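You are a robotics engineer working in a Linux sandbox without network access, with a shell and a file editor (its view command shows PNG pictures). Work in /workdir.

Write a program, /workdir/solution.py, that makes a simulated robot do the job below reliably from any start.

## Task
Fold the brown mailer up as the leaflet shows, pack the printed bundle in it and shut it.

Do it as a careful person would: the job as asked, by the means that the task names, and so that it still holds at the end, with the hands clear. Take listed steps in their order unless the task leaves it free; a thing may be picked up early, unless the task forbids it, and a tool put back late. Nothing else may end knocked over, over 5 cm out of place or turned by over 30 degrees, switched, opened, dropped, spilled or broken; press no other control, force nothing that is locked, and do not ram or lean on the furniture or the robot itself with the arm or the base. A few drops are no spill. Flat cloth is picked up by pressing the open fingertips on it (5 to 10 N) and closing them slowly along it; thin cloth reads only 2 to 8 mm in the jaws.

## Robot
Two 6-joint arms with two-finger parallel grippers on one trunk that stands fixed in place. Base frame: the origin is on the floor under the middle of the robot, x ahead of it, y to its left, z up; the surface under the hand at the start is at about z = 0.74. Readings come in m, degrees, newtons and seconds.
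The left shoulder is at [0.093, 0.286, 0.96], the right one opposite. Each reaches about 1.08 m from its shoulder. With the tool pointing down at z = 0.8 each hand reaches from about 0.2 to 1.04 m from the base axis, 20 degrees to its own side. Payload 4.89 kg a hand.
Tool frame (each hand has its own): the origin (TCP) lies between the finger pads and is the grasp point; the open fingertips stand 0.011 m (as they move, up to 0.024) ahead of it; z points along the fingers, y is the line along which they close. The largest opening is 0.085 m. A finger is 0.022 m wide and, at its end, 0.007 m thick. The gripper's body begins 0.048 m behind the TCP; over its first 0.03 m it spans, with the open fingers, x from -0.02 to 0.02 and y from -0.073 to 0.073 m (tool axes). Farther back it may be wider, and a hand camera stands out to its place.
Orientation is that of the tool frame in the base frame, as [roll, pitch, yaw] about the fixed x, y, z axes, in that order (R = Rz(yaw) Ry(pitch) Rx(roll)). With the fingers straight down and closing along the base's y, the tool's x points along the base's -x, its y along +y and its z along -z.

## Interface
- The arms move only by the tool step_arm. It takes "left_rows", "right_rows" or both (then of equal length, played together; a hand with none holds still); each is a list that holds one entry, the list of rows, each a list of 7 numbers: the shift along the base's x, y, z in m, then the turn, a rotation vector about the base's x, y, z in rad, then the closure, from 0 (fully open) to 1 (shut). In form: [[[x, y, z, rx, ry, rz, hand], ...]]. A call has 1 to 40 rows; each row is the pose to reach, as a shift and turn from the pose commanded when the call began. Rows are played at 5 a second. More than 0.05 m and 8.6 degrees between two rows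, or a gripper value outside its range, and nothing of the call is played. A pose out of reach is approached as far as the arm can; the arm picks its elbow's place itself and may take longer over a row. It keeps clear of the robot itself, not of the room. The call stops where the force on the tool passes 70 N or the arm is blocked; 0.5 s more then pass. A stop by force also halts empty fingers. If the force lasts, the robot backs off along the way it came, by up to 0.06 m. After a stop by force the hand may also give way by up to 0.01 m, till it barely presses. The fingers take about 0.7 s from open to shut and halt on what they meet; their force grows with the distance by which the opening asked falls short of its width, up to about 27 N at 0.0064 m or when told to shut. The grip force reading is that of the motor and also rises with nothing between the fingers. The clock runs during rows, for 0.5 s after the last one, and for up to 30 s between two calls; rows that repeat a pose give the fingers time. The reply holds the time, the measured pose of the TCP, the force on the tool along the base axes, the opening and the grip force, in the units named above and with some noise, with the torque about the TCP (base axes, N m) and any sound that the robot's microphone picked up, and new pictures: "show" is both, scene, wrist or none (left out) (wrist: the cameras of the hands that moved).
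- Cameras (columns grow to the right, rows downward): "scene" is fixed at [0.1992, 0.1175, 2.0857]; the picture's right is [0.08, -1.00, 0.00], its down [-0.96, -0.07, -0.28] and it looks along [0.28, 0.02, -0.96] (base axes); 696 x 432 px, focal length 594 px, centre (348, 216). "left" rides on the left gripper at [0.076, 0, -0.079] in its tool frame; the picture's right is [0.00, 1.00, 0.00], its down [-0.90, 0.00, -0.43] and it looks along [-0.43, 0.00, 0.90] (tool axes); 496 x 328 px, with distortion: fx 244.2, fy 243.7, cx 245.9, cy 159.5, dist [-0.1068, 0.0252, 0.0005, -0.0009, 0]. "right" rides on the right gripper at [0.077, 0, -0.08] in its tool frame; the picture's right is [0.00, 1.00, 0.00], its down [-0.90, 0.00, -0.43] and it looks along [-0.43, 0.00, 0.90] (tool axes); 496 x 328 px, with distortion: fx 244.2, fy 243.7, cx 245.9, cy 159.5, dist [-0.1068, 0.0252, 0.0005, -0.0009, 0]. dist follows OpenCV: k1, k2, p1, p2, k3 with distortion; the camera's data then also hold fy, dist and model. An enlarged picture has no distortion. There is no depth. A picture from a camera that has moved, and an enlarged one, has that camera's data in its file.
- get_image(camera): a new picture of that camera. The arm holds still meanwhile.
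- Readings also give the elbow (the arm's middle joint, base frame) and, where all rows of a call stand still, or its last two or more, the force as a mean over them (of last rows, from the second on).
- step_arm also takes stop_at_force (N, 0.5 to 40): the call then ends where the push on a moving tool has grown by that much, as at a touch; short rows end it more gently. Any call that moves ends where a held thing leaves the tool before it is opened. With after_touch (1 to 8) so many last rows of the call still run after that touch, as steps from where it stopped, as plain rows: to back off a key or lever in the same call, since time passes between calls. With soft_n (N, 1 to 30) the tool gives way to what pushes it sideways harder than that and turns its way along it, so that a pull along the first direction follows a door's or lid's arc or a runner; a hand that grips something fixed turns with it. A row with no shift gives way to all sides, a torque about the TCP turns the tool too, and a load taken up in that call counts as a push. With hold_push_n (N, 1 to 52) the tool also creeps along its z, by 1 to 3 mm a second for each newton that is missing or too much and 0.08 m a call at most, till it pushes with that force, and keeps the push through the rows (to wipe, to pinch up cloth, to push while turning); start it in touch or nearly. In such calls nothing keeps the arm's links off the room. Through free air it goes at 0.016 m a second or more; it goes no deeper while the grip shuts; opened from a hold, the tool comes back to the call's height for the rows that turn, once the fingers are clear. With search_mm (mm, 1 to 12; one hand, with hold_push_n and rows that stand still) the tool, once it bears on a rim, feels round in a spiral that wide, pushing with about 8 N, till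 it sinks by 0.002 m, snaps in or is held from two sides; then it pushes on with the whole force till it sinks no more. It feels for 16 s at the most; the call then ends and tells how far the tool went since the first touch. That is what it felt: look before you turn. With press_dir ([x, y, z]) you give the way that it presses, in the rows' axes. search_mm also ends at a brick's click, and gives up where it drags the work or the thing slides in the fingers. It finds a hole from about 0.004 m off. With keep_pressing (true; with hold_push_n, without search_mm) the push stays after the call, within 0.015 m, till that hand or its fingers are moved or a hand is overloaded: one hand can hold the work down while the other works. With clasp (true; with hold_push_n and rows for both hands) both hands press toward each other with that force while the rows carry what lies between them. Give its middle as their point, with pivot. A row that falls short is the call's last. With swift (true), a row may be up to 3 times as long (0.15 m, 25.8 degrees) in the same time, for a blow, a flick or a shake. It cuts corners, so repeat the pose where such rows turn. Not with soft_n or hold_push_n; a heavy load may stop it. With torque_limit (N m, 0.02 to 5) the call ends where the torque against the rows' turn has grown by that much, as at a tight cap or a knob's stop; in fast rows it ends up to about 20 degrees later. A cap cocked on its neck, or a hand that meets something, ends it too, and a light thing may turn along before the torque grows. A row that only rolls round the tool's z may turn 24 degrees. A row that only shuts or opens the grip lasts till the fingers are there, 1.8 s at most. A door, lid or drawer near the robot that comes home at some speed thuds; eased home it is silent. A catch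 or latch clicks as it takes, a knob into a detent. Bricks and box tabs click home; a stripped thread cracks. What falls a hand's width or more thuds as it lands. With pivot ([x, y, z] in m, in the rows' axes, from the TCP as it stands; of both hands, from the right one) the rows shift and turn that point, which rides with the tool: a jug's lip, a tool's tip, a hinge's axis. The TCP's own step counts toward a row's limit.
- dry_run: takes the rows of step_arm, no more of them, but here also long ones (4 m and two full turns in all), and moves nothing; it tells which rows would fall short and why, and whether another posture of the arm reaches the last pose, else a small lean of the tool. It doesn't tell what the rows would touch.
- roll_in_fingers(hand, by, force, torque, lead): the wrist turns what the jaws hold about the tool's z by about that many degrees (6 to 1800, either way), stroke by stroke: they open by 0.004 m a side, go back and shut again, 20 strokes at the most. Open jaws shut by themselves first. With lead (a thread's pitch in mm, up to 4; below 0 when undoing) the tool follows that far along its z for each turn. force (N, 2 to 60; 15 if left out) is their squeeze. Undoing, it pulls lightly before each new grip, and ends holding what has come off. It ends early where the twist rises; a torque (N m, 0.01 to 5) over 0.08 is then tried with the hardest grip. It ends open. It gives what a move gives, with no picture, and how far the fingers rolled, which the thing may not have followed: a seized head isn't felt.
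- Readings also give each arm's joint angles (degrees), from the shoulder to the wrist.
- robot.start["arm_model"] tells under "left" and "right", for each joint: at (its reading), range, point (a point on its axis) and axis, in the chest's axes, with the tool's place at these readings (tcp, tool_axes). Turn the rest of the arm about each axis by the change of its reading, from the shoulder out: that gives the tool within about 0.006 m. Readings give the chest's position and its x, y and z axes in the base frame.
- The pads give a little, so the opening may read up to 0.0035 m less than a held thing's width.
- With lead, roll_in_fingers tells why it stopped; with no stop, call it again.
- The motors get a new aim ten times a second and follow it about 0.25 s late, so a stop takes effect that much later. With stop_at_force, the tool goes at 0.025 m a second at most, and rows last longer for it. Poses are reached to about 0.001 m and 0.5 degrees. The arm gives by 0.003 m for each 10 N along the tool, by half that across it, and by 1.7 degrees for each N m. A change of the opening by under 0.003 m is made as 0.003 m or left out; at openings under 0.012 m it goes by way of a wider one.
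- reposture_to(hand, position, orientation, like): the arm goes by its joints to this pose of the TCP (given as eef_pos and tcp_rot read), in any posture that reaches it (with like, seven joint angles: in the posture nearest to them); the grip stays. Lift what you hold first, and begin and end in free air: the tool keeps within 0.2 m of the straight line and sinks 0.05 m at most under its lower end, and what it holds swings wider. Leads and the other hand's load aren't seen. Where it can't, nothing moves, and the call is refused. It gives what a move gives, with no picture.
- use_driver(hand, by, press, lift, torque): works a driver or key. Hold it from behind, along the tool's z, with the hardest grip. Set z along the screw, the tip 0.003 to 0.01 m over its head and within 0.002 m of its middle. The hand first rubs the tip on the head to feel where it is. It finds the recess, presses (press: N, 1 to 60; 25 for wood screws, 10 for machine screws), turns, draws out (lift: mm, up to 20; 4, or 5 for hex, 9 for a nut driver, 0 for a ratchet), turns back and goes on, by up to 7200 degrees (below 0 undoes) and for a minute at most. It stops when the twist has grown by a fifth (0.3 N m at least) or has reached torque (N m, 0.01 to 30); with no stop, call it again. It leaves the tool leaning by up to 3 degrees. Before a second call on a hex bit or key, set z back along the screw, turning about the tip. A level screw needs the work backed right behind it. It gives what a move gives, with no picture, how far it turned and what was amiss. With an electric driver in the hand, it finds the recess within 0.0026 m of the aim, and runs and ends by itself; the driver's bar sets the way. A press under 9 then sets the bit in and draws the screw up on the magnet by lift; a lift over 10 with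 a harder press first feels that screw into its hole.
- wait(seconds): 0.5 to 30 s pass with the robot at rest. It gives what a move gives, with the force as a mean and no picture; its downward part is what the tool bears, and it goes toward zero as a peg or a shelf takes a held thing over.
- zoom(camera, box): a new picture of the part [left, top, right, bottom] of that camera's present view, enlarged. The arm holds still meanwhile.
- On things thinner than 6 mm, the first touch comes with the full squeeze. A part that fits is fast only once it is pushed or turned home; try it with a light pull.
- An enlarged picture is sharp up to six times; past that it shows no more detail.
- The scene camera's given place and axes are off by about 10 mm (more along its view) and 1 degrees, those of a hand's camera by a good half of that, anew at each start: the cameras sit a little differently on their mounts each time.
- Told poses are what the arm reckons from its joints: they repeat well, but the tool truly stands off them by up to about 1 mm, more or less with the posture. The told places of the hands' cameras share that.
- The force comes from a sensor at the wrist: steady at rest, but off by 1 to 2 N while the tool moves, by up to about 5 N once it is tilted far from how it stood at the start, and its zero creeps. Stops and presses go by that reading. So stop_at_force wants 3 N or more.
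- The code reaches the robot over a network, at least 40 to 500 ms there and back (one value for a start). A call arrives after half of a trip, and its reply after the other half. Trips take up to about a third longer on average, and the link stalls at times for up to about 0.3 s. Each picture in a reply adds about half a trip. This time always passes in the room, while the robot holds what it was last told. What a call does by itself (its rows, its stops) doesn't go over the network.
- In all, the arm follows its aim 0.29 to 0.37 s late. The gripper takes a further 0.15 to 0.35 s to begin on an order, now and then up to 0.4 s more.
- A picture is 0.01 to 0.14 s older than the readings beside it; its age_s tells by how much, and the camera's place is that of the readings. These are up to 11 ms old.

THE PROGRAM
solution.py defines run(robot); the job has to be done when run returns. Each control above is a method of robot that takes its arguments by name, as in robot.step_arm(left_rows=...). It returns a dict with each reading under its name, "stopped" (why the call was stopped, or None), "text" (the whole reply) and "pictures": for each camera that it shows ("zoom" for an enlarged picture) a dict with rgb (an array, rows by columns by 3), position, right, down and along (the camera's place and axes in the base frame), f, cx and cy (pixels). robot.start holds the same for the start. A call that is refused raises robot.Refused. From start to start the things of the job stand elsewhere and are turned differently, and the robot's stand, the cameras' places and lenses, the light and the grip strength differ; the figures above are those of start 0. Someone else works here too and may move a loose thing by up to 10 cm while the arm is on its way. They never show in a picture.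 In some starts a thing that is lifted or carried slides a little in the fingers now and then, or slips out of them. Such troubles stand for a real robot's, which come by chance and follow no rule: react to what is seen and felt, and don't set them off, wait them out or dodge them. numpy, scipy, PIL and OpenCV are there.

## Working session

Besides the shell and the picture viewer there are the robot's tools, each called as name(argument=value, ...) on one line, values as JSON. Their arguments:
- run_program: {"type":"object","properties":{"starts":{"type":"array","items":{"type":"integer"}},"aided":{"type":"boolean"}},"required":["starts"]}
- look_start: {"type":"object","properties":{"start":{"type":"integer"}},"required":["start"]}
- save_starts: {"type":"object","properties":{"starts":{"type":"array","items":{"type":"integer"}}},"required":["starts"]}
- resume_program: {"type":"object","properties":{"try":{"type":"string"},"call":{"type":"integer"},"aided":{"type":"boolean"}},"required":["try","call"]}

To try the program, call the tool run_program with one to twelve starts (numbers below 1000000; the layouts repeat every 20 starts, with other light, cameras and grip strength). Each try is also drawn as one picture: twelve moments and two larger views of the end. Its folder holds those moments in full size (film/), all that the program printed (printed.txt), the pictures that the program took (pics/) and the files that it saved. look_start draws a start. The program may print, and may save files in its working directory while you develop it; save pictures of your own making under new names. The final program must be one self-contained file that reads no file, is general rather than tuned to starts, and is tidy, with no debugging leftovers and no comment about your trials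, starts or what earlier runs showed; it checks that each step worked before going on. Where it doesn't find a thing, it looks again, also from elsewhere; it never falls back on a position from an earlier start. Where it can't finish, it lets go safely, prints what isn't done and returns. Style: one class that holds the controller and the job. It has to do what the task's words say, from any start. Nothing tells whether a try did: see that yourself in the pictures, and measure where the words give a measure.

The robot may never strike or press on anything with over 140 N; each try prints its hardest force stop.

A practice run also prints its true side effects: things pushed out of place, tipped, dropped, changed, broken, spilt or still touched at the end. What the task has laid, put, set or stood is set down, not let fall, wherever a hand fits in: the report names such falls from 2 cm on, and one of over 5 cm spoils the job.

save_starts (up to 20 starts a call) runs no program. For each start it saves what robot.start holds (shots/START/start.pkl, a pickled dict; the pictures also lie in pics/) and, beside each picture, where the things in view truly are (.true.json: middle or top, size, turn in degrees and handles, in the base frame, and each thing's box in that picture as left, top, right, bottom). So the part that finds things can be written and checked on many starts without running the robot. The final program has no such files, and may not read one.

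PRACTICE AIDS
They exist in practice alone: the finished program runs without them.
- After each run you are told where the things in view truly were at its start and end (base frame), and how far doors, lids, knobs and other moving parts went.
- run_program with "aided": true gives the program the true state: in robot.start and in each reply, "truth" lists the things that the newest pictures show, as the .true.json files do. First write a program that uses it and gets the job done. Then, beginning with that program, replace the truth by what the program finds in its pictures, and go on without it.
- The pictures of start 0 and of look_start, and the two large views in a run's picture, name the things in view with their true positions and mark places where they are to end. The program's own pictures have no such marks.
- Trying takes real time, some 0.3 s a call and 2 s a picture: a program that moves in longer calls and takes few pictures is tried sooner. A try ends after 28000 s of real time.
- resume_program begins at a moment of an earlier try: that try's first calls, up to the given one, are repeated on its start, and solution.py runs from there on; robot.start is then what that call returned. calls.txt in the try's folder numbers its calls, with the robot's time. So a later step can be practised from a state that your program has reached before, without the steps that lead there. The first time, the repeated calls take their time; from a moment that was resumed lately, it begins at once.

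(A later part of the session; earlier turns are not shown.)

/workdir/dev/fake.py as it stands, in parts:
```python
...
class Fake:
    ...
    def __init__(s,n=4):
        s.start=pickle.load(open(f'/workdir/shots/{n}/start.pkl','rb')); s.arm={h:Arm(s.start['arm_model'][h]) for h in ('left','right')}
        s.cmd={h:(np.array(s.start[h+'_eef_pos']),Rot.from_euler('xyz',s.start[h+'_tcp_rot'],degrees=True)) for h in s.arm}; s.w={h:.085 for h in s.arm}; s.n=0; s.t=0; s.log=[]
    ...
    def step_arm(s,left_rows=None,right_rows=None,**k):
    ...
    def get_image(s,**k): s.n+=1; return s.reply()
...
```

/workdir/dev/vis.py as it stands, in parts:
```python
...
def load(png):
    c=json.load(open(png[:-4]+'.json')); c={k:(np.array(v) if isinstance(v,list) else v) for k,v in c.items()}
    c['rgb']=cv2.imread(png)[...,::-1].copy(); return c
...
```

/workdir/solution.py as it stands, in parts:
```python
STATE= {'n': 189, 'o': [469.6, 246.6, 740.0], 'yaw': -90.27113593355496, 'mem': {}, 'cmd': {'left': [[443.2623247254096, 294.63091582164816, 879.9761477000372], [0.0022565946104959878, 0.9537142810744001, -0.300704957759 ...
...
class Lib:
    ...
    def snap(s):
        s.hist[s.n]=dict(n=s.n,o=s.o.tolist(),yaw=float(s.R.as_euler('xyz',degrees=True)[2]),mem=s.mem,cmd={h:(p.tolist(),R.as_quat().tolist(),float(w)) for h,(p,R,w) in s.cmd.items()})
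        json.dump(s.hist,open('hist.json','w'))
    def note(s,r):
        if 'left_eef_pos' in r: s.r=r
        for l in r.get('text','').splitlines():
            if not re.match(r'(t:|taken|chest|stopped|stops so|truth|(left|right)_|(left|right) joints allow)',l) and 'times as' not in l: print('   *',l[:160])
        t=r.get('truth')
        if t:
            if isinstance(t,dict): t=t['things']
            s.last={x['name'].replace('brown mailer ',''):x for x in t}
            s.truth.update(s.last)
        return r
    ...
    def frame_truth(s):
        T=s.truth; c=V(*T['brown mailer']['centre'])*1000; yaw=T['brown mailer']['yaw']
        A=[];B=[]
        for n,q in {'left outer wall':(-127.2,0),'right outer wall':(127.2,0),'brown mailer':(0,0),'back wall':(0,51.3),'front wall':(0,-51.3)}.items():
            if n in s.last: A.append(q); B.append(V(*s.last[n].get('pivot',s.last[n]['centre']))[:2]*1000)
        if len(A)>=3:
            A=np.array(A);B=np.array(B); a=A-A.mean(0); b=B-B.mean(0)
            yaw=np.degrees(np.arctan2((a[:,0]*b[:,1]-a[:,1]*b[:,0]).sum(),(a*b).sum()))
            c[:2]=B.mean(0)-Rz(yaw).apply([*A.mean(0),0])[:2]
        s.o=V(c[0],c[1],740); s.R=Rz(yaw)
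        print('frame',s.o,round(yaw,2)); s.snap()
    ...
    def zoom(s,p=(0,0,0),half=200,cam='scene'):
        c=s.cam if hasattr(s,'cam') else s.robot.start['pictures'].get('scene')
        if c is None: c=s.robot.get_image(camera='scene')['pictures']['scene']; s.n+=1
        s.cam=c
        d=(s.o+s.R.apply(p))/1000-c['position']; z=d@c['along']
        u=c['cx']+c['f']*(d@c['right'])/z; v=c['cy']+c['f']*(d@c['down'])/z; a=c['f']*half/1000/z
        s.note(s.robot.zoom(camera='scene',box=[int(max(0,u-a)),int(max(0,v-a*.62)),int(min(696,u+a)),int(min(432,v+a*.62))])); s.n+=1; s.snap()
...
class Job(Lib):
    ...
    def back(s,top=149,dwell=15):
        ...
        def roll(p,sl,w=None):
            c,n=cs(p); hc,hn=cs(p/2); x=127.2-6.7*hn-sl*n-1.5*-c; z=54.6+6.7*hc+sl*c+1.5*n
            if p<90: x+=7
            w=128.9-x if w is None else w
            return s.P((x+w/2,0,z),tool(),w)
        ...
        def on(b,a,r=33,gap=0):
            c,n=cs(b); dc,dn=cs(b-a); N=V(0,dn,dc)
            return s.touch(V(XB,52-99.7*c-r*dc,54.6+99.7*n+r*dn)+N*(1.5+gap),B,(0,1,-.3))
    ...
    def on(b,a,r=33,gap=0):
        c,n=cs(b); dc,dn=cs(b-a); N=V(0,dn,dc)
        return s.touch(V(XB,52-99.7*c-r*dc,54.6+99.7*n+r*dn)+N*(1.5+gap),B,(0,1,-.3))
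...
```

View /workdir/dev/a.png

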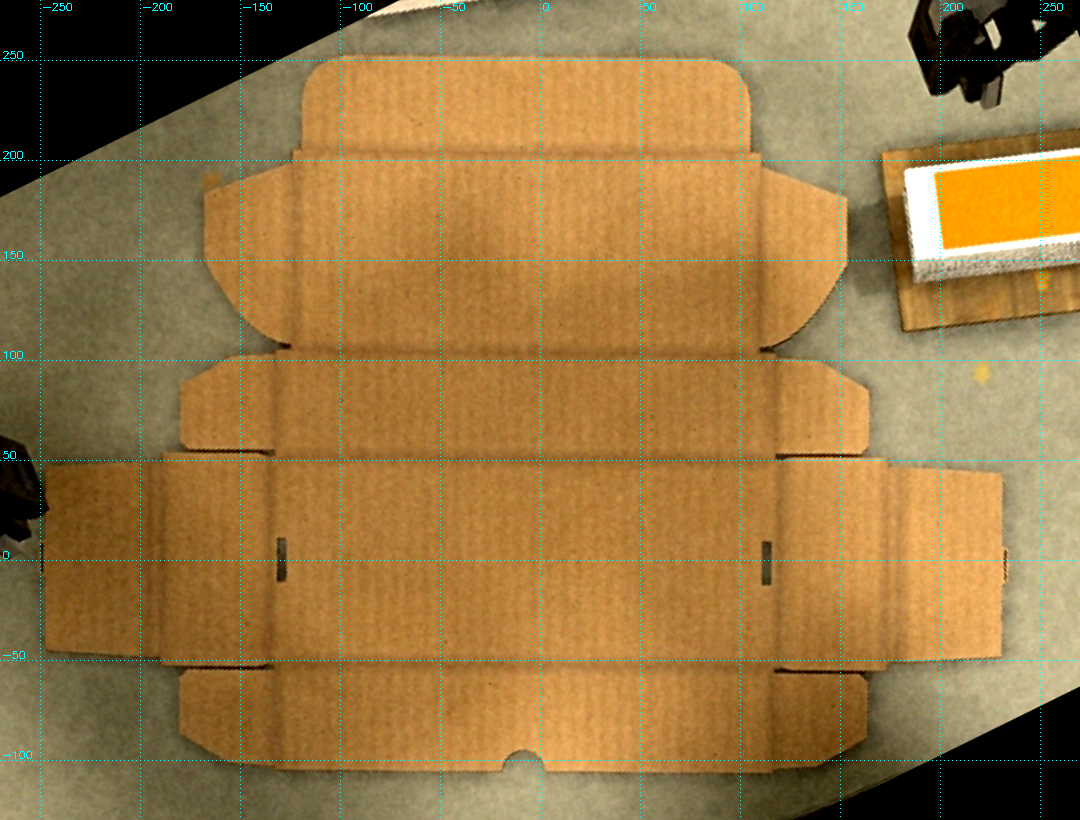

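```bash
mkdir -p /workdir/src && cd /workdir
cat > src/1head.py <<'EOF'
"""Folds a roll-end mailer up from its flat blank, packs the printed bundle in it and shuts it.

Lengths are in mm and angles in degrees. The mailer's frame has its origin on the table under the
middle of the mailer's floor, x to the right, y to the back (toward the lid) and z up. One hand
holds the mailer down while the other works; steps are written for the right hand as the worker
and are mirrored for the left. Card springs back, so each panel is over-folded, measured with the
hand cameras and folded again until it rests where it should.
"""
import re

import cv2
import numpy as np
from scipy.spatial.transform import Rotation

HANDS = ('left', 'right')
CAMERAS = ('left', 'right', 'scene')
OPEN = 85.0
TABLE = 740.0
SQUARE = -90.0                                  # the mailer's yaw when its front faces the robot

CARD = 3.0
SIDE_X, EAR_X, WING_X, WALL_Y = 127.2, 123.9, 116.1, 51.3           # creases, from the middle
WALL, STRIP, LID, FLAP = 53.1, 6.7, 99.7, 46.4                      # panels, crease to edge
RIM = WALL + CARD / 2
BUNDLE = (222.0, 44.0, 40.0)
BOARD = (240.0, 90.0, 6.0)


def vec(*values):
    return np.array(values, float)


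def cos_sin(degrees):
    return np.cos(np.radians(degrees)), np.sin(np.radians(degrees))


def turn(axis, degrees):
    return Rotation.from_euler(axis, degrees, degrees=True)


def tool(spin=0.0, lean_x=0.0, lean_y=0.0):
    """Fingers down, closing along x, camera to the front; then spun, and the wrist leant toward +x and +y."""
    return turn('x', -lean_y) * turn('y', lean_x) * turn('z', spin + 90) * turn('y', 180)


def finger_reach(opening):
    """How far the fingertips stand ahead of the TCP."""
    return 24.0 - 57.0 * (1 - np.sqrt(1 - ((opening / 2 - 5.0) / 57.0) ** 2))


def blank_panels():
    """The flat blank: name -> (parent panel, a point on the crease, direction away from it, outline)."""
    def whole(half):
        return half + [(-x, y) for x, y in half[::-1] if x]

    def across(half):
        return [(x, -y) for x, y in half] + half[::-1]

    rim, lid, top = WALL_Y + WALL, WALL_Y + WALL + LID, SIDE_X + WALL
    ear = [(EAR_X, 54.3), (166, 54.3), (170.3, 58.3), (170.3, 86.7), (148, 100.8), (EAR_X, 103)]
    wing = [(WING_X + x, rim + y) for x, y in ((0, 1), (11, 5), (22, 15), (35, 30), (43.4, 47), (43.4, 76), (0, 93))]
    panels = {
        'floor': (None, (0, 0), (0, 0), whole([(SIDE_X, -WALL_Y), (SIDE_X, WALL_Y)])),
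        'front wall': ('floor', (0, -WALL_Y), (0, -1),
                       whole([(0, -94), (7.4, -97), (10.4, -rim), (EAR_X, -rim), (EAR_X, -WALL_Y)])),
        'back wall': ('floor', (0, WALL_Y), (0, 1), whole([(EAR_X, WALL_Y), (EAR_X, rim)])),
        'lid': ('back wall', (0, rim), (0, 1), whole([(WING_X, rim), (WING_X, lid)])),
        'tuck flap': ('lid', (0, lid), (0, 1),
                      whole([(111.4, lid), (111.4, 229), (108.5, 240), (100.5, 247.7), (90, lid + FLAP)]))}
    for hand, side in (('left', -1), ('right', 1)):
        for name, parent, x, outline in (
                ('front ear', 'front wall', EAR_X, [(x, -y) for x, y in ear[::-1]]),
                ('back ear', 'back wall', EAR_X, ear),
                ('outer wall', 'floor', SIDE_X, across([(SIDE_X, 52.3), (top, 52.3)])),
                ('wall top', f'{hand} outer wall', top, across([(top, 48.5), (top + STRIP, 48.5)])),
                ('inner wall', f'{hand} wall top', top + STRIP,
                 across([(top + STRIP, 48.3), (237, 45.5), (237, 9), (239.3, 9)])),
                ('lid wing', 'lid', WING_X, wing)):
            panels[f'{hand} {name}'] = (parent, (side * x, 0), (side, 0), [(side * x, y) for x, y in outline[::side]])
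    return panels


PANELS = blank_panels()
NAMES = list(PANELS)
# What the cameras estimate: the mailer's pose, each crease's angle and each camera's error of mounting.
UNKNOWNS = ['x', 'y', 'z', 'yaw'] + NAMES[1:] + [(camera, k) for camera in CAMERAS for k in range(6)]


class MailerJob:
    """The controller and the job."""

    def __init__(self, robot):
        self.robot = robot
        self.reading = robot.start
        self.aim = {hand: (*self.measured(hand), min(OPEN, self.opening(hand))) for hand in HANDS}
        self.trail = []
        self.heard = []
        self.side = 1
        self.holding = False
        self.known = {**dict.fromkeys(UNKNOWNS, 0.0), 'z': TABLE, 'yaw': SQUARE}
        self.bundle = None
        self.board = None
        self.limits = {}
        self.build_model()

EOF
cat > src/2arms.py <<'EOF'
    # ------------------------------------------------------------------ readings and poses

    @property
    def worker(self):
        return 'right' if self.side > 0 else 'left'

    @property
    def holder(self):
        return 'left' if self.side > 0 else 'right'

    def measured(self, hand):
        return (vec(*self.reading[f'{hand}_eef_pos']) * 1000,
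                Rotation.from_euler('xyz', self.reading[f'{hand}_tcp_rot'], degrees=True))

    def opening(self, hand):
        return self.reading[f'{hand}_width'] * 1000

    def push(self, hand):
        """The force with which a hand presses down."""
        return self.reading[f'{hand}_contact_force'][2]

    def frame(self, pose=None):
        x, y, yaw = self.pose() if pose is None else pose
        return vec(x, y, self.known['z']), turn('z', yaw)

    def pose(self):
        return vec(self.known['x'], self.known['y'], self.known['yaw'])

    def tip(self, point, rotation, opening=0.0, offset=(0, 0, 0), pose=None):
        """The goal that brings the fingertips' middle, plus an offset in tool axes, to a point of the mailer's frame."""
        origin, axes = self.frame(pose)
        mirror, flip = vec(self.side, 1, 1), vec(1, self.side, 1)
        rotation = axes * Rotation.from_matrix(mirror[:, None] * rotation.as_matrix() * flip)
        reach = vec(0, 0, finger_reach(opening)) + flip * offset
        return origin + axes.apply(mirror * point) - rotation.apply(reach), rotation, opening

    def tip_now(self, hand):
        """Where a hand's fingertips are, in the mailer's frame."""
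        (position, rotation), (origin, axes) = self.measured(hand), self.frame()
        ahead = rotation.apply([0, 0, finger_reach(self.opening(hand))])
        return axes.inv().apply(position + ahead - origin) * (self.side, 1, 1)

    def touch(self, point, rotation, toward=(0, 0, -1), pose=None):
        """The goal at which the shut fingertips, coming in a direction, just touch a point."""
        corner = np.clip(8 * rotation.inv().apply(vec(*toward) / np.linalg.norm(toward)), -1, 1)
        return self.tip(point, rotation, offset=corner * (11, 7, 0), pose=pose)

    def hover(self, point, rotation, opening=0.0):
        """A goal over the mailer that doesn't turn with it."""
        return self.tip(point, rotation, opening, pose=(self.known['x'], self.known['y'], SQUARE))

    def home(self, end=1):
        """Clear of the mailer at the worker's end (1) or the holder's (-1), with all of it in view."""
        return self.hover((190 * end, -20, 170), tool(0, 15 * end))

    # ------------------------------------------------------------------ moving

    @staticmethod
    def between(start, goal, share):
        swing = (goal[1] * start[1].inv()).as_rotvec()
        return (start[0] + (goal[0] - start[0]) * share, Rotation.from_rotvec(swing * share) * start[1],
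                start[2] + (goal[2] - start[2]) * share)

    def move(self, worker=None, holder=None, step=35, rest=0, **options):
        """Takes each hand through its goal or list of goals, at most `step` mm a row; returns why it stopped."""
        paths = {hand: path if isinstance(path, list) else [path]
                 for hand, path in ((self.worker, worker), (self.holder, holder)) if path is not None}
        rows, now = [], {hand: self.aim[hand] for hand in paths}
        for k in range(max(map(len, paths.values()))):
            goals = {hand: path[min(k, len(path) - 1)] for hand, path in paths.items()}
            count = max(1, *(int(np.ceil(max(np.linalg.norm(goal[0] - now[hand][0]) / step,
                                             np.degrees((goal[1] * now[hand][1].inv()).magnitude()) / 8) - 1e-6))
                             for hand, goal in goals.items()))
            rows += [{hand: self.between(now[hand], goals[hand], (i + 1) / count) for hand in goals}
                     for i in range(count)]
            now = goals
        return self.play(rows + rows[-1:] * rest, **options)

    def play(self, rows, carrying=False, **options):
        """Plays rows, each a goal for one or both hands, and keeps the trail that leads back."""
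        while rows:
            batch, before = rows[:40], dict(self.aim)
            lists = {f'{hand}_rows': [[self.row(before[hand], goals[hand]) for goals in batch]] for hand in batch[0]}
            reply = self.note(self.robot.step_arm(show='none', **lists, **options))
            stopped = reply['stopped'] or next((key for key in reply if 'out of reach' in key), None)
            row = re.search(r'row (\d+)', stopped or '')
            done = int(row.group(1)) - 1 if row else len(batch) * (not stopped)
            self.trail += [{**before, **goals} for goals in batch[:done]]
            rows = rows[done:]
            if not stopped:
                self.aim.update(batch[-1])
                continue
            self.aim = {hand: (*self.measured(hand), {**before, **rows[0]}[hand][2]) for hand in HANDS}
            if 'stop_at_force' in options or (carrying and 'left the tool' in stopped):
                return stopped
            if 'left the tool' not in stopped:
                raise RuntimeError(f'an arm was stopped ({stopped})')
            # Card that slid out from between the fingers is no fault. The stop has eased both hands.
            rows = [{**before, **goals} for goals in rows]
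            rows.insert(0, {hand: self.between(self.aim[hand], rows[0][hand], 0.5) for hand in HANDS})
        return None

    @staticmethod
    def row(start, goal):
        return [*map(float, (goal[0] - start[0]) / 1000), *map(float, (goal[1] * start[1].inv()).as_rotvec()),
                float(np.clip(1 - goal[2] / OPEN, 0, 1))]

    def note(self, reply):
        self.reading = reply
        self.heard += re.findall(r'heard: (.*)', reply['text'])
        return reply

    def wait(self, seconds):
        self.note(self.robot.wait(seconds=seconds))

    def hold(self, point, rotation, newtons=28, approach=()):
        """Presses the holder's fingertips on a point of the mailer, after checking that it still lies there."""
        def above(height):
            return self.touch(vec(*point) + (0, 0, height), rotation)

        self.move(holder=[*approach, above(85)], rest=1)
        for _ in range(3):
            if self.look() < 5:
                break
            self.move(holder=above(85), rest=1)
        self.move(holder=above(8), step=20)
        self.move(holder=above(-newtons / 3), step=4)
        if not newtons / 2 < self.push(self.holder) < newtons + 20:
            raise RuntimeError('the holding hand did not land on the mailer as expected')
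        self.holding = True
        self.look()

    def release(self):
        """Lifts the holder off the mailer and takes it home."""
        position, rotation, opening = self.aim[self.holder]
        self.holding = False
        self.move(holder=[(vec(*position[:2], self.known['z'] + 125), rotation, opening), self.home(-1)])

EOF
cat > src/3eyes.py <<'EOF'
    # ------------------------------------------------------------------ pictures

    def picture(self, camera, raw=None):
        """A picture as brightness and brownness, with the hands as balls that may hide things."""
        raw = raw or self.robot.get_image(camera=camera)['pictures'][camera]
        rgb = raw['rgb'].astype(np.float32)
        smooth = np.log(cv2.GaussianBlur(rgb, (0, 0), 0.8) + 8)
        bright = np.log(cv2.GaussianBlur(rgb.mean(2), (0, 0), 0.5) + 8)
        brown = smooth[..., 0] - smooth[..., 2]
        brown = (brown - np.median(brown[bright > np.percentile(bright, 35)])) / 0.35
        balls = []
        for hand in HANDS:
            (position, rotation), half = self.measured(hand), self.opening(hand) / 2
            ahead = finger_reach(2 * half)
            parts = [(0, 0, z, 50) for z in range(-120, -300, -50)] + [(0, 0, -70, 40)]
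            parts += [(0, k * y, z, radius) for k in (-1, 1) for y, z, radius in (
                (half + 2, ahead - 7, 14), (half + 3, ahead - 22, 15), (half + 7, ahead - 40, 17),
                (half + 17, ahead - 54, 18), (half / 2 + 34, -45, 18), (half / 4 + 46, -62, 20))]
            parts += [(76, 0, -90, 30)] * (hand != camera)
            balls += [(*(position + rotation.apply(part[:3])), part[3]) for part in parts]
        return {**raw, 'camera': camera, 'layers': np.dstack([bright, brown]).astype(np.float32), 'balls': vec(*balls)}

    def viewpoint(self, picture):
        """The camera's true place and its axes, as rows."""
        error = vec(*(self.known[picture['camera'], k] for k in range(6)))
        axes = vec(picture['right'], picture['down'], picture['along'])
        return (vec(*picture['position']) * 1000 + error[:3] @ axes,
                cv2.Rodrigues(np.radians(error[3:]))[0].T @ axes)

    def read_at(self, picture, points):
        """Brightness and brownness at a table of points in the base frame; NaN outside the picture."""
        place, axes = self.viewpoint(picture)
        local = (points - place) @ axes.T
        depth = np.maximum(local[..., 2], 1e-3)
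        x, y = np.clip(local[..., 0] / depth, -1.6, 1.6), np.clip(local[..., 1] / depth, -1.6, 1.6)
        k1, k2, p1, p2, k3 = picture.get('dist', np.zeros(5))
        square = x * x + y * y
        gain = 1 + square * (k1 + square * (k2 + square * k3))
        u = picture['cx'] + picture['f'] * (x * gain + 2 * p1 * x * y + p2 * (square + 2 * x * x))
        v = picture['cy'] + picture.get('fy', picture['f']) * (y * gain + p1 * (square + 2 * y * y) + 2 * p2 * x * y)
        return cv2.remap(picture['layers'], (u - 0.5).astype(np.float32), (v - 0.5).astype(np.float32),
                         cv2.INTER_LINEAR, borderMode=cv2.BORDER_CONSTANT, borderValue=(np.nan, np.nan))

    def behind_hands(self, picture, points):
        place = self.viewpoint(picture)[0]
        rays, middles = points - place, picture['balls'][:, :3] - place
        distance = np.linalg.norm(rays, axis=-1, keepdims=True)
        along = np.clip(rays / distance @ middles.T, 0, distance)
        apart = (middles ** 2).sum(1) - 2 * along * (rays / distance @ middles.T) + along ** 2
        return (apart < picture['balls'][:, 3] ** 2).any(-1)

    def plan_view(self, picture, xs, ys, height):
        """A picture redrawn on a level plane, rows along the base's x; NaN where it shows nothing."""
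        points = np.stack(np.meshgrid(xs, ys, [self.known['z'] + height], indexing='ij'), -1)[:, :, 0]
        view = self.read_at(picture, points)
        view[self.behind_hands(picture, points)] = np.nan
        return view

    def search(self, pictures, score, points, weights, middle, reach, yaws, cell):
        """The best poses (x, y, yaw, mean score) of weighted points, on a grid round a middle, best first."""
        steps, margin = int(reach / cell), int(np.linalg.norm(points[:, :2], axis=1).max() / cell) + 2
        span = np.arange(-steps - margin, steps + margin + 1) * cell
        heights, maps = np.round(points[:, 2] / cell / 3) * cell * 3, {}
        for height in set(heights):
            views = [score(self.plan_view(picture, middle[0] + span, middle[1] + span,
                                          points[heights == height, 2].mean())) for picture in pictures]
            maps[height] = np.nansum(views, 0) / np.maximum(np.isfinite(views).sum(0), 1)
        found, size = [], 2 * steps + 1
        for yaw in yaws:
            cells = np.round(turn('z', yaw).apply(points)[:, :2] / cell).astype(int) + margin
            total = sum(weight * maps[height][i:i + size, j:j + size]
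                        for (i, j), height, weight in zip(cells, heights, weights)) / np.abs(weights).sum()
            i, j = np.unravel_index(total.argmax(), total.shape)
            found.append((middle[0] + (i - steps) * cell, middle[1] + (j - steps) * cell, yaw, total[i, j]))
        return sorted(found, key=lambda pose: -pose[3])

    # ------------------------------------------------------------------ the mailer's model

    def build_model(self):
        """Draws the blank's panels into a map and sets points along their edges."""
        self.panel_map = np.full((1100, 1100), 255, np.uint8)
        self.moves_with = np.eye(len(NAMES), dtype=bool)
        marks = []
        for index, (parent, _, _, outline) in enumerate(PANELS.values()):
            cv2.fillPoly(self.panel_map, [np.round(vec(*outline) * 2 + 550).astype(np.int32)], index)
            if parent:
                self.moves_with[index] |= self.moves_with[NAMES.index(parent)]
            for start, end in zip(vec(*outline), np.roll(outline, -1, 0)):
                length = np.linalg.norm(end - start)
                along, count = (end - start) / length, int(length / 6)
                marks += [(*(start + (end - start) * (k + 0.5) / count), 0, *along, 0, along[1], -along[0], 0, index)
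                          for k in range(count)]
        marks = vec(*marks)
        self.marks, self.owner = marks[:, :9].reshape(-1, 3, 3), marks[:, 9].astype(int)
        self.is_cut = self.panel_at(self.marks[:, 0] + self.marks[:, 2] * 0.9) == 255

    def panel_at(self, flat):
        column, row = (np.clip(flat[..., k] * 2 + 550.5, 0, 1099).astype(int) for k in (0, 1))
        return self.panel_map[row, column]

    def panel_frames(self):
        """Each panel's turn and shift from the flat blank into the base frame."""
        origin, axes = self.frame()
        turns, shifts = [axes.as_matrix()], [origin + (0, 0, CARD / 2)]
        for name in NAMES[1:]:
            parent, (x, y), (out_x, out_y), _ = PANELS[name]
            fold = cv2.Rodrigues(vec(out_y, -out_x, 0) * np.radians(self.known[name]))[0]
            parent = NAMES.index(parent)
            turns.append(turns[parent] @ fold)
            shifts.append(shifts[parent] + turns[parent] @ (vec(x, y, 0) - fold @ (x, y, 0)))
        return np.array(turns), np.array(shifts)

    def card_depth(self, place, points, frames, skip):
        """How far behind each point its line of sight meets a panel other than `skip`."""
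        turns, shifts = frames
        distance = np.linalg.norm(points - place, axis=1)
        rays = np.einsum('pji,nj->npi', turns, (points - place) / distance[:, None])
        start = np.einsum('pji,pj->pi', turns, place - shifts)
        depth = -start[:, 2] / (rays[..., 2] + 1e-9)
        panels = np.arange(len(turns))
        met = (self.panel_at(start + depth[..., None] * rays) == panels) & (depth > 0) & (panels != skip[:, None])
        return np.where(met, depth, np.inf).min(1) - distance

    def edges(self, picture, reach, only=None):
        """The mailer's edges that a picture should show, and how well it shows each at offsets across it.

        Returns each edge point's panel, its motion in pixels by each unknown, and its match (0 to 1)
        at each half pixel within `reach`.
        """
        frames, (place, axes) = self.panel_frames(), self.viewpoint(picture)
        chosen = slice(None) if only is None else only[self.owner]
        owner, turns = self.owner[chosen], frames[0][self.owner[chosen]]
        points, along, outward = np.einsum('nij,nkj->kni', turns, self.marks[chosen])
        points = points + frames[1][owner]
        distance = np.linalg.norm(points - place, axis=1)
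        across = np.cross(along, points - place) / distance[:, None]
        slant = np.linalg.norm(across, axis=1)
        across *= (np.where((across * outward).sum(1) < 0, -1, 1) / np.maximum(slant, 1e-6))[:, None]
        pixel = np.maximum((points - place) @ axes[2], 1) / picture['f']
        half = CARD / 2 * np.abs((across * turns[:, :, 2]).sum(1))
        dark = self.is_cut[chosen] & ((outward * (points - place)).sum(1) < 0) & (half > 0.55 * pixel)
        beyond = self.card_depth(place, points + across * (half + 2.5)[:, None], frames, owner)
        within = self.card_depth(place, points - across * (half + 1)[:, None], frames, owner)
        seen = ((beyond > 6) & (within > -2) & (slant > 0.35) & ~self.behind_hands(picture, points)
                & np.isfinite(self.read_at(picture, points[None])[0, :, 0]))
        if not seen.any():
            return owner[seen], np.zeros((0, len(UNKNOWNS))), np.zeros((0, 4 * reach + 1))
        owner, points, along, across, pixel, half, dark, on_table = (
            values[seen] for values in (owner, points, along, across, pixel, half, dark, np.isinf(beyond)))

        offsets = np.arange(-2 * reach - 10, 2 * reach + 11) / 2 * pixel[:, None] + np.where(dark, 0, half)[:, None]
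        line = points[:, None] + offsets[..., None] * across[:, None]
        bright, brown = np.moveaxis(np.mean([self.read_at(picture, line + k * along[:, None]) for k in (-2, 0, 2)], 0), 2, 0)

        def at(layer, pixels):
            index = np.arange(10, 4 * reach + 11) + np.clip(np.round(2 * np.ones(len(layer)) * pixels), -10, 10)[:, None]
            return np.take_along_axis(layer, index.astype(int), 1)

        flank = half / pixel + 1
        groove = np.tanh(np.maximum(np.minimum(at(bright, flank), at(bright, -flank)) - at(bright, 0), 0) / 0.4)
        step = np.tanh(np.abs(at(bright, 1) - at(bright, -1)) / 0.4)
        colour = np.tanh(np.maximum(at(brown, -2) - at(brown, 2), 0) / 0.7)
        match = np.where(dark[:, None], groove, step)
        match = np.nan_to_num(np.where(on_table[:, None], (match + colour) / 2, match))

        motion = np.zeros((len(points), len(UNKNOWNS)))
        motion[:, :3] = across
        motion[:, 3] = np.radians(np.cross(points - frames[1][0], across)[:, 2])
        for index, (_, (x, y), (out_x, out_y), _) in enumerate(list(PANELS.values())[1:], 1):
            lever = points - frames[0][index] @ (x, y, 0) - frames[1][index]
            motion[:, 3 + index] = (np.radians(np.cross(lever, across) @ (frames[0][index] @ (out_y, -out_x, 0)))
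                                    * self.moves_with[owner, index])
        first = UNKNOWNS.index((picture['camera'], 0))
        motion[:, first:first + 6] = -np.hstack([across @ axes.T, np.radians(np.cross(points - place, across) @ axes.T)])
        return owner, motion / pixel[:, None], match

    def vote(self, pictures, reach, only=None):
        """The shift and turn of the mailer, up to `reach` mm, that most of its edges agree on."""
        _, motion, match = map(np.concatenate, zip(*(self.edges(picture, 30, only) for picture in pictures)))
        match = cv2.blur(match, (3, 1)) if len(match) else match
        shifts = np.arange(-reach, reach + 1)
        grid = np.stack(np.meshgrid(shifts, shifts, np.arange(-reach, reach + 1) / 3), -1).reshape(-1, 3)
        total = np.zeros(len(grid))
        for gain, row in zip(motion[:, [0, 1, 3]], match):
            total += np.interp(grid @ gain, np.arange(-60, 61) / 2, row, 0, 0)
        return grid[(total - 1e-3 * np.abs(grid).sum(1)).argmax()]

    def shift_pose(self, change):
        self.known.update(zip(('x', 'y', 'yaw'), self.pose() + change))

    def scan(self, pictures, name, angles):
        """Sets a crease to the one of these angles at which its panels fit the pictures best."""
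        only, totals = self.moves_with[:, NAMES.index(name)], []
        for angle in angles:
            self.known[name] = angle
            totals.append(sum((self.edges(picture, 1, only)[2].max(1) - 0.25).sum() for picture in pictures))
        self.known[name] = float(angles[np.argmax(totals)])

    def refine(self, pictures, spread, windows=(3, 2, 2), shifts=None):
        """Fits the unknowns in `spread` (name -> how far it may be off) to the edges nearby."""
        spread = vec(*(spread.get(name, 0) for name in UNKNOWNS))
        moved = np.zeros(len(UNKNOWNS))
        for window in windows:
            motions, misses, weights = [], [], []
            for picture, shift in zip(pictures, shifts or [np.zeros(3)] * len(pictures)):
                reach = 30 if shifts else window + 1
                _, motion, match = self.edges(picture, reach)
                offsets = np.arange(-2 * reach, 2 * reach + 1) / 2
                match = match * (np.abs(offsets - (motion[:, [0, 1, 3]] @ shift)[:, None]) <= window)
                near = (np.abs(offsets - offsets[match.argmax(1), None]) <= 1.5) * match ** 4
                motions.append(motion * spread)
                misses.append(near @ offsets / (near.sum(1) + 1e-9))
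                weights.append(match.max(1) ** 2)
            motion, miss, weight = map(np.concatenate, (motions, misses, weights))
            change, trust, shifts = np.zeros(len(UNKNOWNS)), weight, None
            for _ in range(6):
                change = np.linalg.solve((motion.T * trust) @ motion + np.eye(len(change)), motion.T @ (trust * miss) - moved)
                trust = weight / (1 + ((miss - motion @ change) / 0.7) ** 2)
            moved += change
            for name, value in zip(UNKNOWNS, change * spread):
                self.known[name] += value

    def agreement(self, pictures, name='floor'):
        """The share of the edge points of a panel, and of those that hang on it, that the pictures bear out."""
        only = self.moves_with[:, NAMES.index(name)]
        match = np.concatenate([self.edges(picture, 1, only)[2].max(1) for picture in pictures])
        return (match > 0.3).sum() / (len(match) + 3)

    def fit(self, pictures, ranges):
        """Fits the pose, the creases in `ranges` (name -> lowest and highest angle) and, loosely, all folded ones."""
        steady = ~self.moves_with[:, [NAMES.index(name) for name in ranges]].any(1)
        self.shift_pose(self.vote(pictures, 12, steady))
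        for name, (low, high) in ranges.items():
            self.scan(pictures, name, np.arange(low, high + 0.1, 1.0 if name == 'back wall' else 2.0))
        spread = {name: 3.0 if name in ranges or abs(self.known[name]) > 10 else 0.0 for name in NAMES[1:]}
        self.refine(pictures, {**spread, 'lid': 2.0 * (self.known['back wall'] > 10), 'x': 5, 'y': 5, 'yaw': 3})
        return self.agreement(pictures)

    def candidates(self, pictures, middle, reach, yaws):
        """Poses at which the mailer, folded as it is, covers brown with bare table round it."""
        (origin, axes), (turns, shifts) = self.frame(), self.panel_frames()
        flat = np.stack(np.meshgrid(np.arange(-270, 271, 15.0), np.arange(-132, 290, 15.0), [0]), -1).reshape(-1, 3)
        panel = self.panel_at(flat)
        card = np.einsum('nij,nj->ni', turns[panel[panel < 255]], flat[panel < 255]) + shifts[panel[panel < 255]]
        card = axes.inv().apply(card - origin)
        apart = np.linalg.norm(flat[:, None, :2] - card[:, :2], axis=2).min(1)
        table = flat[(apart > 14) & (apart < 40)]
        weights = np.r_[np.full(len(card), 1 / len(card)), np.full(len(table), -1 / len(table))]
        return self.search(pictures, lambda view: np.clip(4 * view[..., 1] - 2, -1, 1), np.vstack([card, table]),
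                           weights, middle, reach, yaws, 5)

    def look(self, ranges=None):
        """Measures where the mailer is, and the creases in `ranges`; returns how far it has moved."""
        ranges, before, start = ranges or {}, dict(self.known), self.pose()
        pictures = [self.picture(hand) for hand in HANDS]
        if self.fit(pictures, ranges) < 0.6:
            self.known = before
            self.find_again(ranges)
        change = self.pose() - start
        return np.linalg.norm(change * (1, 1, 2))

    def find_again(self, ranges):
        raise RuntimeError('the mailer could not be found')

    # ------------------------------------------------------------------ the scene

    def survey(self):
        """Finds the blank, learns from it how the cameras sit, and finds what stands round it."""
        pictures = [self.picture(camera, self.robot.start['pictures'][camera]) for camera in CAMERAS]
        x, y, yaw, _ = self.candidates(pictures, (500, 0), 500, np.arange(-180, 180, 4))[0]
        self.known.update(x=x, y=y, yaw=yaw)
        pictures = []
        for (x, y, z), spin, lean in (((150, 130, 300), 0, 0), ((140, -30, 280), 0, 0), ((160, 50, 260), -55, 0),
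                                      ((190, 50, 190), 75, 28), ((190, -20, 170), 0, 15)):
            self.move(self.hover((x, y, z), tool(spin, lean)), self.hover((-x, y, z), tool(-spin, -lean)), rest=1)
            pictures += [self.picture(hand) for hand in HANDS]
        self.calibrate(pictures)
        return pictures

    def calibrate(self, pictures):
        x, y, yaw, _ = self.candidates(pictures, self.pose(), 150, self.known['yaw'] + np.arange(-24, 25, 2))[0]
        self.known.update(x=x, y=y, yaw=yaw)
        spread = {(hand, k): 6 if k < 3 else 1 for hand in HANDS for k in range(6)}
        self.refine(pictures, {**spread, 'x': 20, 'y': 20, 'z': 3, 'yaw': 5}, (4, 4, 3, 2, 2),
                    [self.vote([picture], 18) for picture in pictures])

EOF
cat > src/4job.py <<'EOF'
    def work(self):
        self.survey()


def run(robot):
    MailerJob(robot).work()
EOF
cat > dev/aid.py <<'EOF'


# ======== development harness: logs pictures and the truth, may steer by the truth ========
import pickle, json, time, traceback
np.set_printoptions(precision=1, suppress=True, linewidth=170)
def short(n): return ''.join(w[0] for w in n.split()).upper()
class Spy:
    "counts calls and gathers the truth"
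    def __init__(s, robot):
        s._r=robot; s.start=robot.start; s.Refused=robot.Refused; s.n=0; s.truth={}; s.fresh={}; s.take(robot.start)
    def take(s,r):
        t=r.get('truth')
        if t:
            t=t['things'] if isinstance(t,dict) else t
            t={x['name'].replace('brown mailer ',''):x for x in t}; s.truth.update(t); s.fresh.update(t)
    def __getattr__(s,k):
        f=getattr(s._r,k)
        def g(**kw):
            r=f(**kw); s.n+=1; s.take(r)
            for l in r.get('text','').splitlines():
                if not re.match(r'(t:|taken|chest|stopped: None|stops so|truth|(left|right)_|(left|right) joints allow)',l) and 'times as' not in l: print(f'   *[{s.n}]',l[:110].replace('; the commanded pose is now the measured one',''))
            return r
        return g
def true_pose(T):
    A=[];B=[]
    if 'brown mailer' in T: A.append((0,0)); B.append(T['brown mailer']['centre'][:2])
    for n,q in {'left outer wall':(-127.2,0),'right outer wall':(127.2,0),'back wall':(0,51.3),'front wall':(0,-51.3)}.items():
        if n in T: A.append(q); B.append(T[n]['pivot'][:2])
    if len(A)<3: return None if 'brown mailer' not in T else vec(*T['brown mailer']['centre'][:2],T['brown mailer']['yaw']/1000)*1000
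    A=np.array(A);B=np.array(B)*1000; a=A-A.mean(0); b=B-B.mean(0)
    yaw=np.degrees(np.arctan2((a[:,0]*b[:,1]-a[:,1]*b[:,0]).sum(),(a*b).sum()))
    return vec(*(B.mean(0)-turn('z',yaw).apply([*A.mean(0),0])[:2]),yaw)
class Dev(MailerJob):
    STEER=False; KEEP=('known','aim','side','holding','bundle','board','limits')
    def __init__(s,robot):
        s.shots=[]; s.log=[]; s.hist={}
        super().__init__(Spy(robot))
        if STATE:
            st=pickle.loads(bytes.fromhex(STATE)); s.robot.n=st.pop('n'); s.robot.truth={**st.pop('truth'),**s.robot.truth}; s.__dict__.update(st)
    def snap(s,tag):
        s.hist[s.robot.n]=pickle.dumps({**{k:getattr(s,k) for k in s.KEEP},'n':s.robot.n,'truth':{k:v for k,v in s.robot.truth.items() if 'bundle' in k or 'leaflet' in k}}).hex()
        json.dump(s.hist,open('hist.json','w')); print(f"== {tag} @{s.robot.n} t={s.reading['t']:.0f}")
    def picture(s,camera,raw=None):
        p=super().picture(camera,raw)
        s.shots.append({**{k:v for k,v in p.items() if k not in('rgb','layers')},'png':cv2.imencode('.png',p['rgb'])[1],'reading':{k:v for k,v in s.reading.items() if k.endswith(('eef_pos','tcp_rot','width'))}})
        return p
    def record(s,tag,before,**kw):
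        s.log.append(dict(tag=tag,n=s.robot.n,shots=s.shots,before=before,after=dict(s.known),truth=dict(s.robot.truth),fresh=list(s.robot.fresh),side=s.side,holding=s.holding,**kw)); s.shots=[]
        pickle.dump(s.log[-1],open(f'look{s.robot.n:03d}.pkl','wb'))
    def survey(s):
        before=dict(s.known)
        try: return super().survey()
        finally:
            s.record('survey',before); p=true_pose(s.robot.truth)
            if p is not None: print('survey err',s.pose()-p,'z %.1f'%s.known['z'],*[vec(*(s.known[h,k] for k in range(6))) for h in HANDS])
EOF
cat > dev/build.sh <<'EOF'
#!/bin/bash
# build.sh            final file
# build.sh eX.py [run call]   with the harness and the experiment's run()
cd /workdir; cat src/1head.py src/2arms.py src/3eyes.py src/4job.py > solution.py
if [ -n "$1" ]; then
  if [ -n "$2" ]; then python3 -c "
import json,glob
print('STATE=',repr(json.load(open(glob.glob('runs/$2_*/hist.json')[0]))['$3']))" >> solution.py; else echo "STATE=None" >> solution.py; fi
  cat dev/aid.py dev/$1 >> solution.py
fi
python3 -m py_compile solution.py
EOF
chmod +x dev/build.sh; cat > dev/e1.py <<'EOF'
def run(robot):
    s=Dev(robot); t=time.time(); s.survey(); print(time.time()-t)
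EOF
dev/build.sh e1.py && cat > dev/t.py <<'EOF'
import sys,pickle,json,time; sys.path.insert(0,'.')
from solution import *
class R: Refused=Exception
for n in range(20):
    r=R(); r.start=pickle.load(open(f'shots/{n}/start.pkl','rb')); s=MailerJob(r); t=time.time()
    pics=[s.picture(c,r.start['pictures'][c]) for c in CAMERAS]
    f=s.candidates(pics,(500,0),500,np.arange(-180,180,4))
    T={x['name'].replace('brown mailer ',''):x for x in json.load(open(f'shots/{n}/pics/000_scene.true.json'))['things']}
    alt=[g for g in f if abs((g[2]-f[0][2]+180)%360-180)>20][0]
    print(n,vec(*f[0][:3])-true_pose(T),round(f[0][3],2),round(alt[3],2),round(time.time()-t,1))
EOF
python3 dev/t.py
```

```text
0 [ 9.3  8.7 -0.6] 0.92 0.58 2.9
1 [20.  0.  2.] 0.91 0.63 3.2
2 [15.1 19.1 -1.1] 0.9 0.61 3.0
3 [21.  12.3  1.1] 0.78 0.58 3.3
4 [13.  -1.   1.2] 0.9 0.63 3.7
5 [-14.    6.    0.2] 0.79 0.56 3.2
6 [ 4.2 -1.   3.3] 0.81 0.62 3.0
7 [ 8.   0.3 -0.8] 0.87 0.63 3.0
8 [ 7.  18.  -1.6] 0.92 0.6 2.9
9 [ 13.  -10.4  -1.6] 0.9 0.64 3.0
10 [12. -8. -1.] 0.86 0.61 3.5
11 [ 9.1 -8.1  1.4] 0.84 0.6 3.0
12 [0.1 1.7 2.1] 0.9 0.63 2.9
13 [ 8.2 -4.8  1.7] 0.87 0.63 3.0
14 [-2.7  4.  -1.6] 0.85 0.6 3.7
15 [12.3  7.   0.5] 0.93 0.61 3.3
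16 [-2.1 -5.4 -1.4] 0.87 0.63 3.1
17 [-7.5  6.9  0.4] 0.82 0.61 3.4
18 [-12.2  -3.9   0.5] 0.87 0.62 3.6
19 [38.1 -6.9 -1.5] 0.8 0.63 2.9
```

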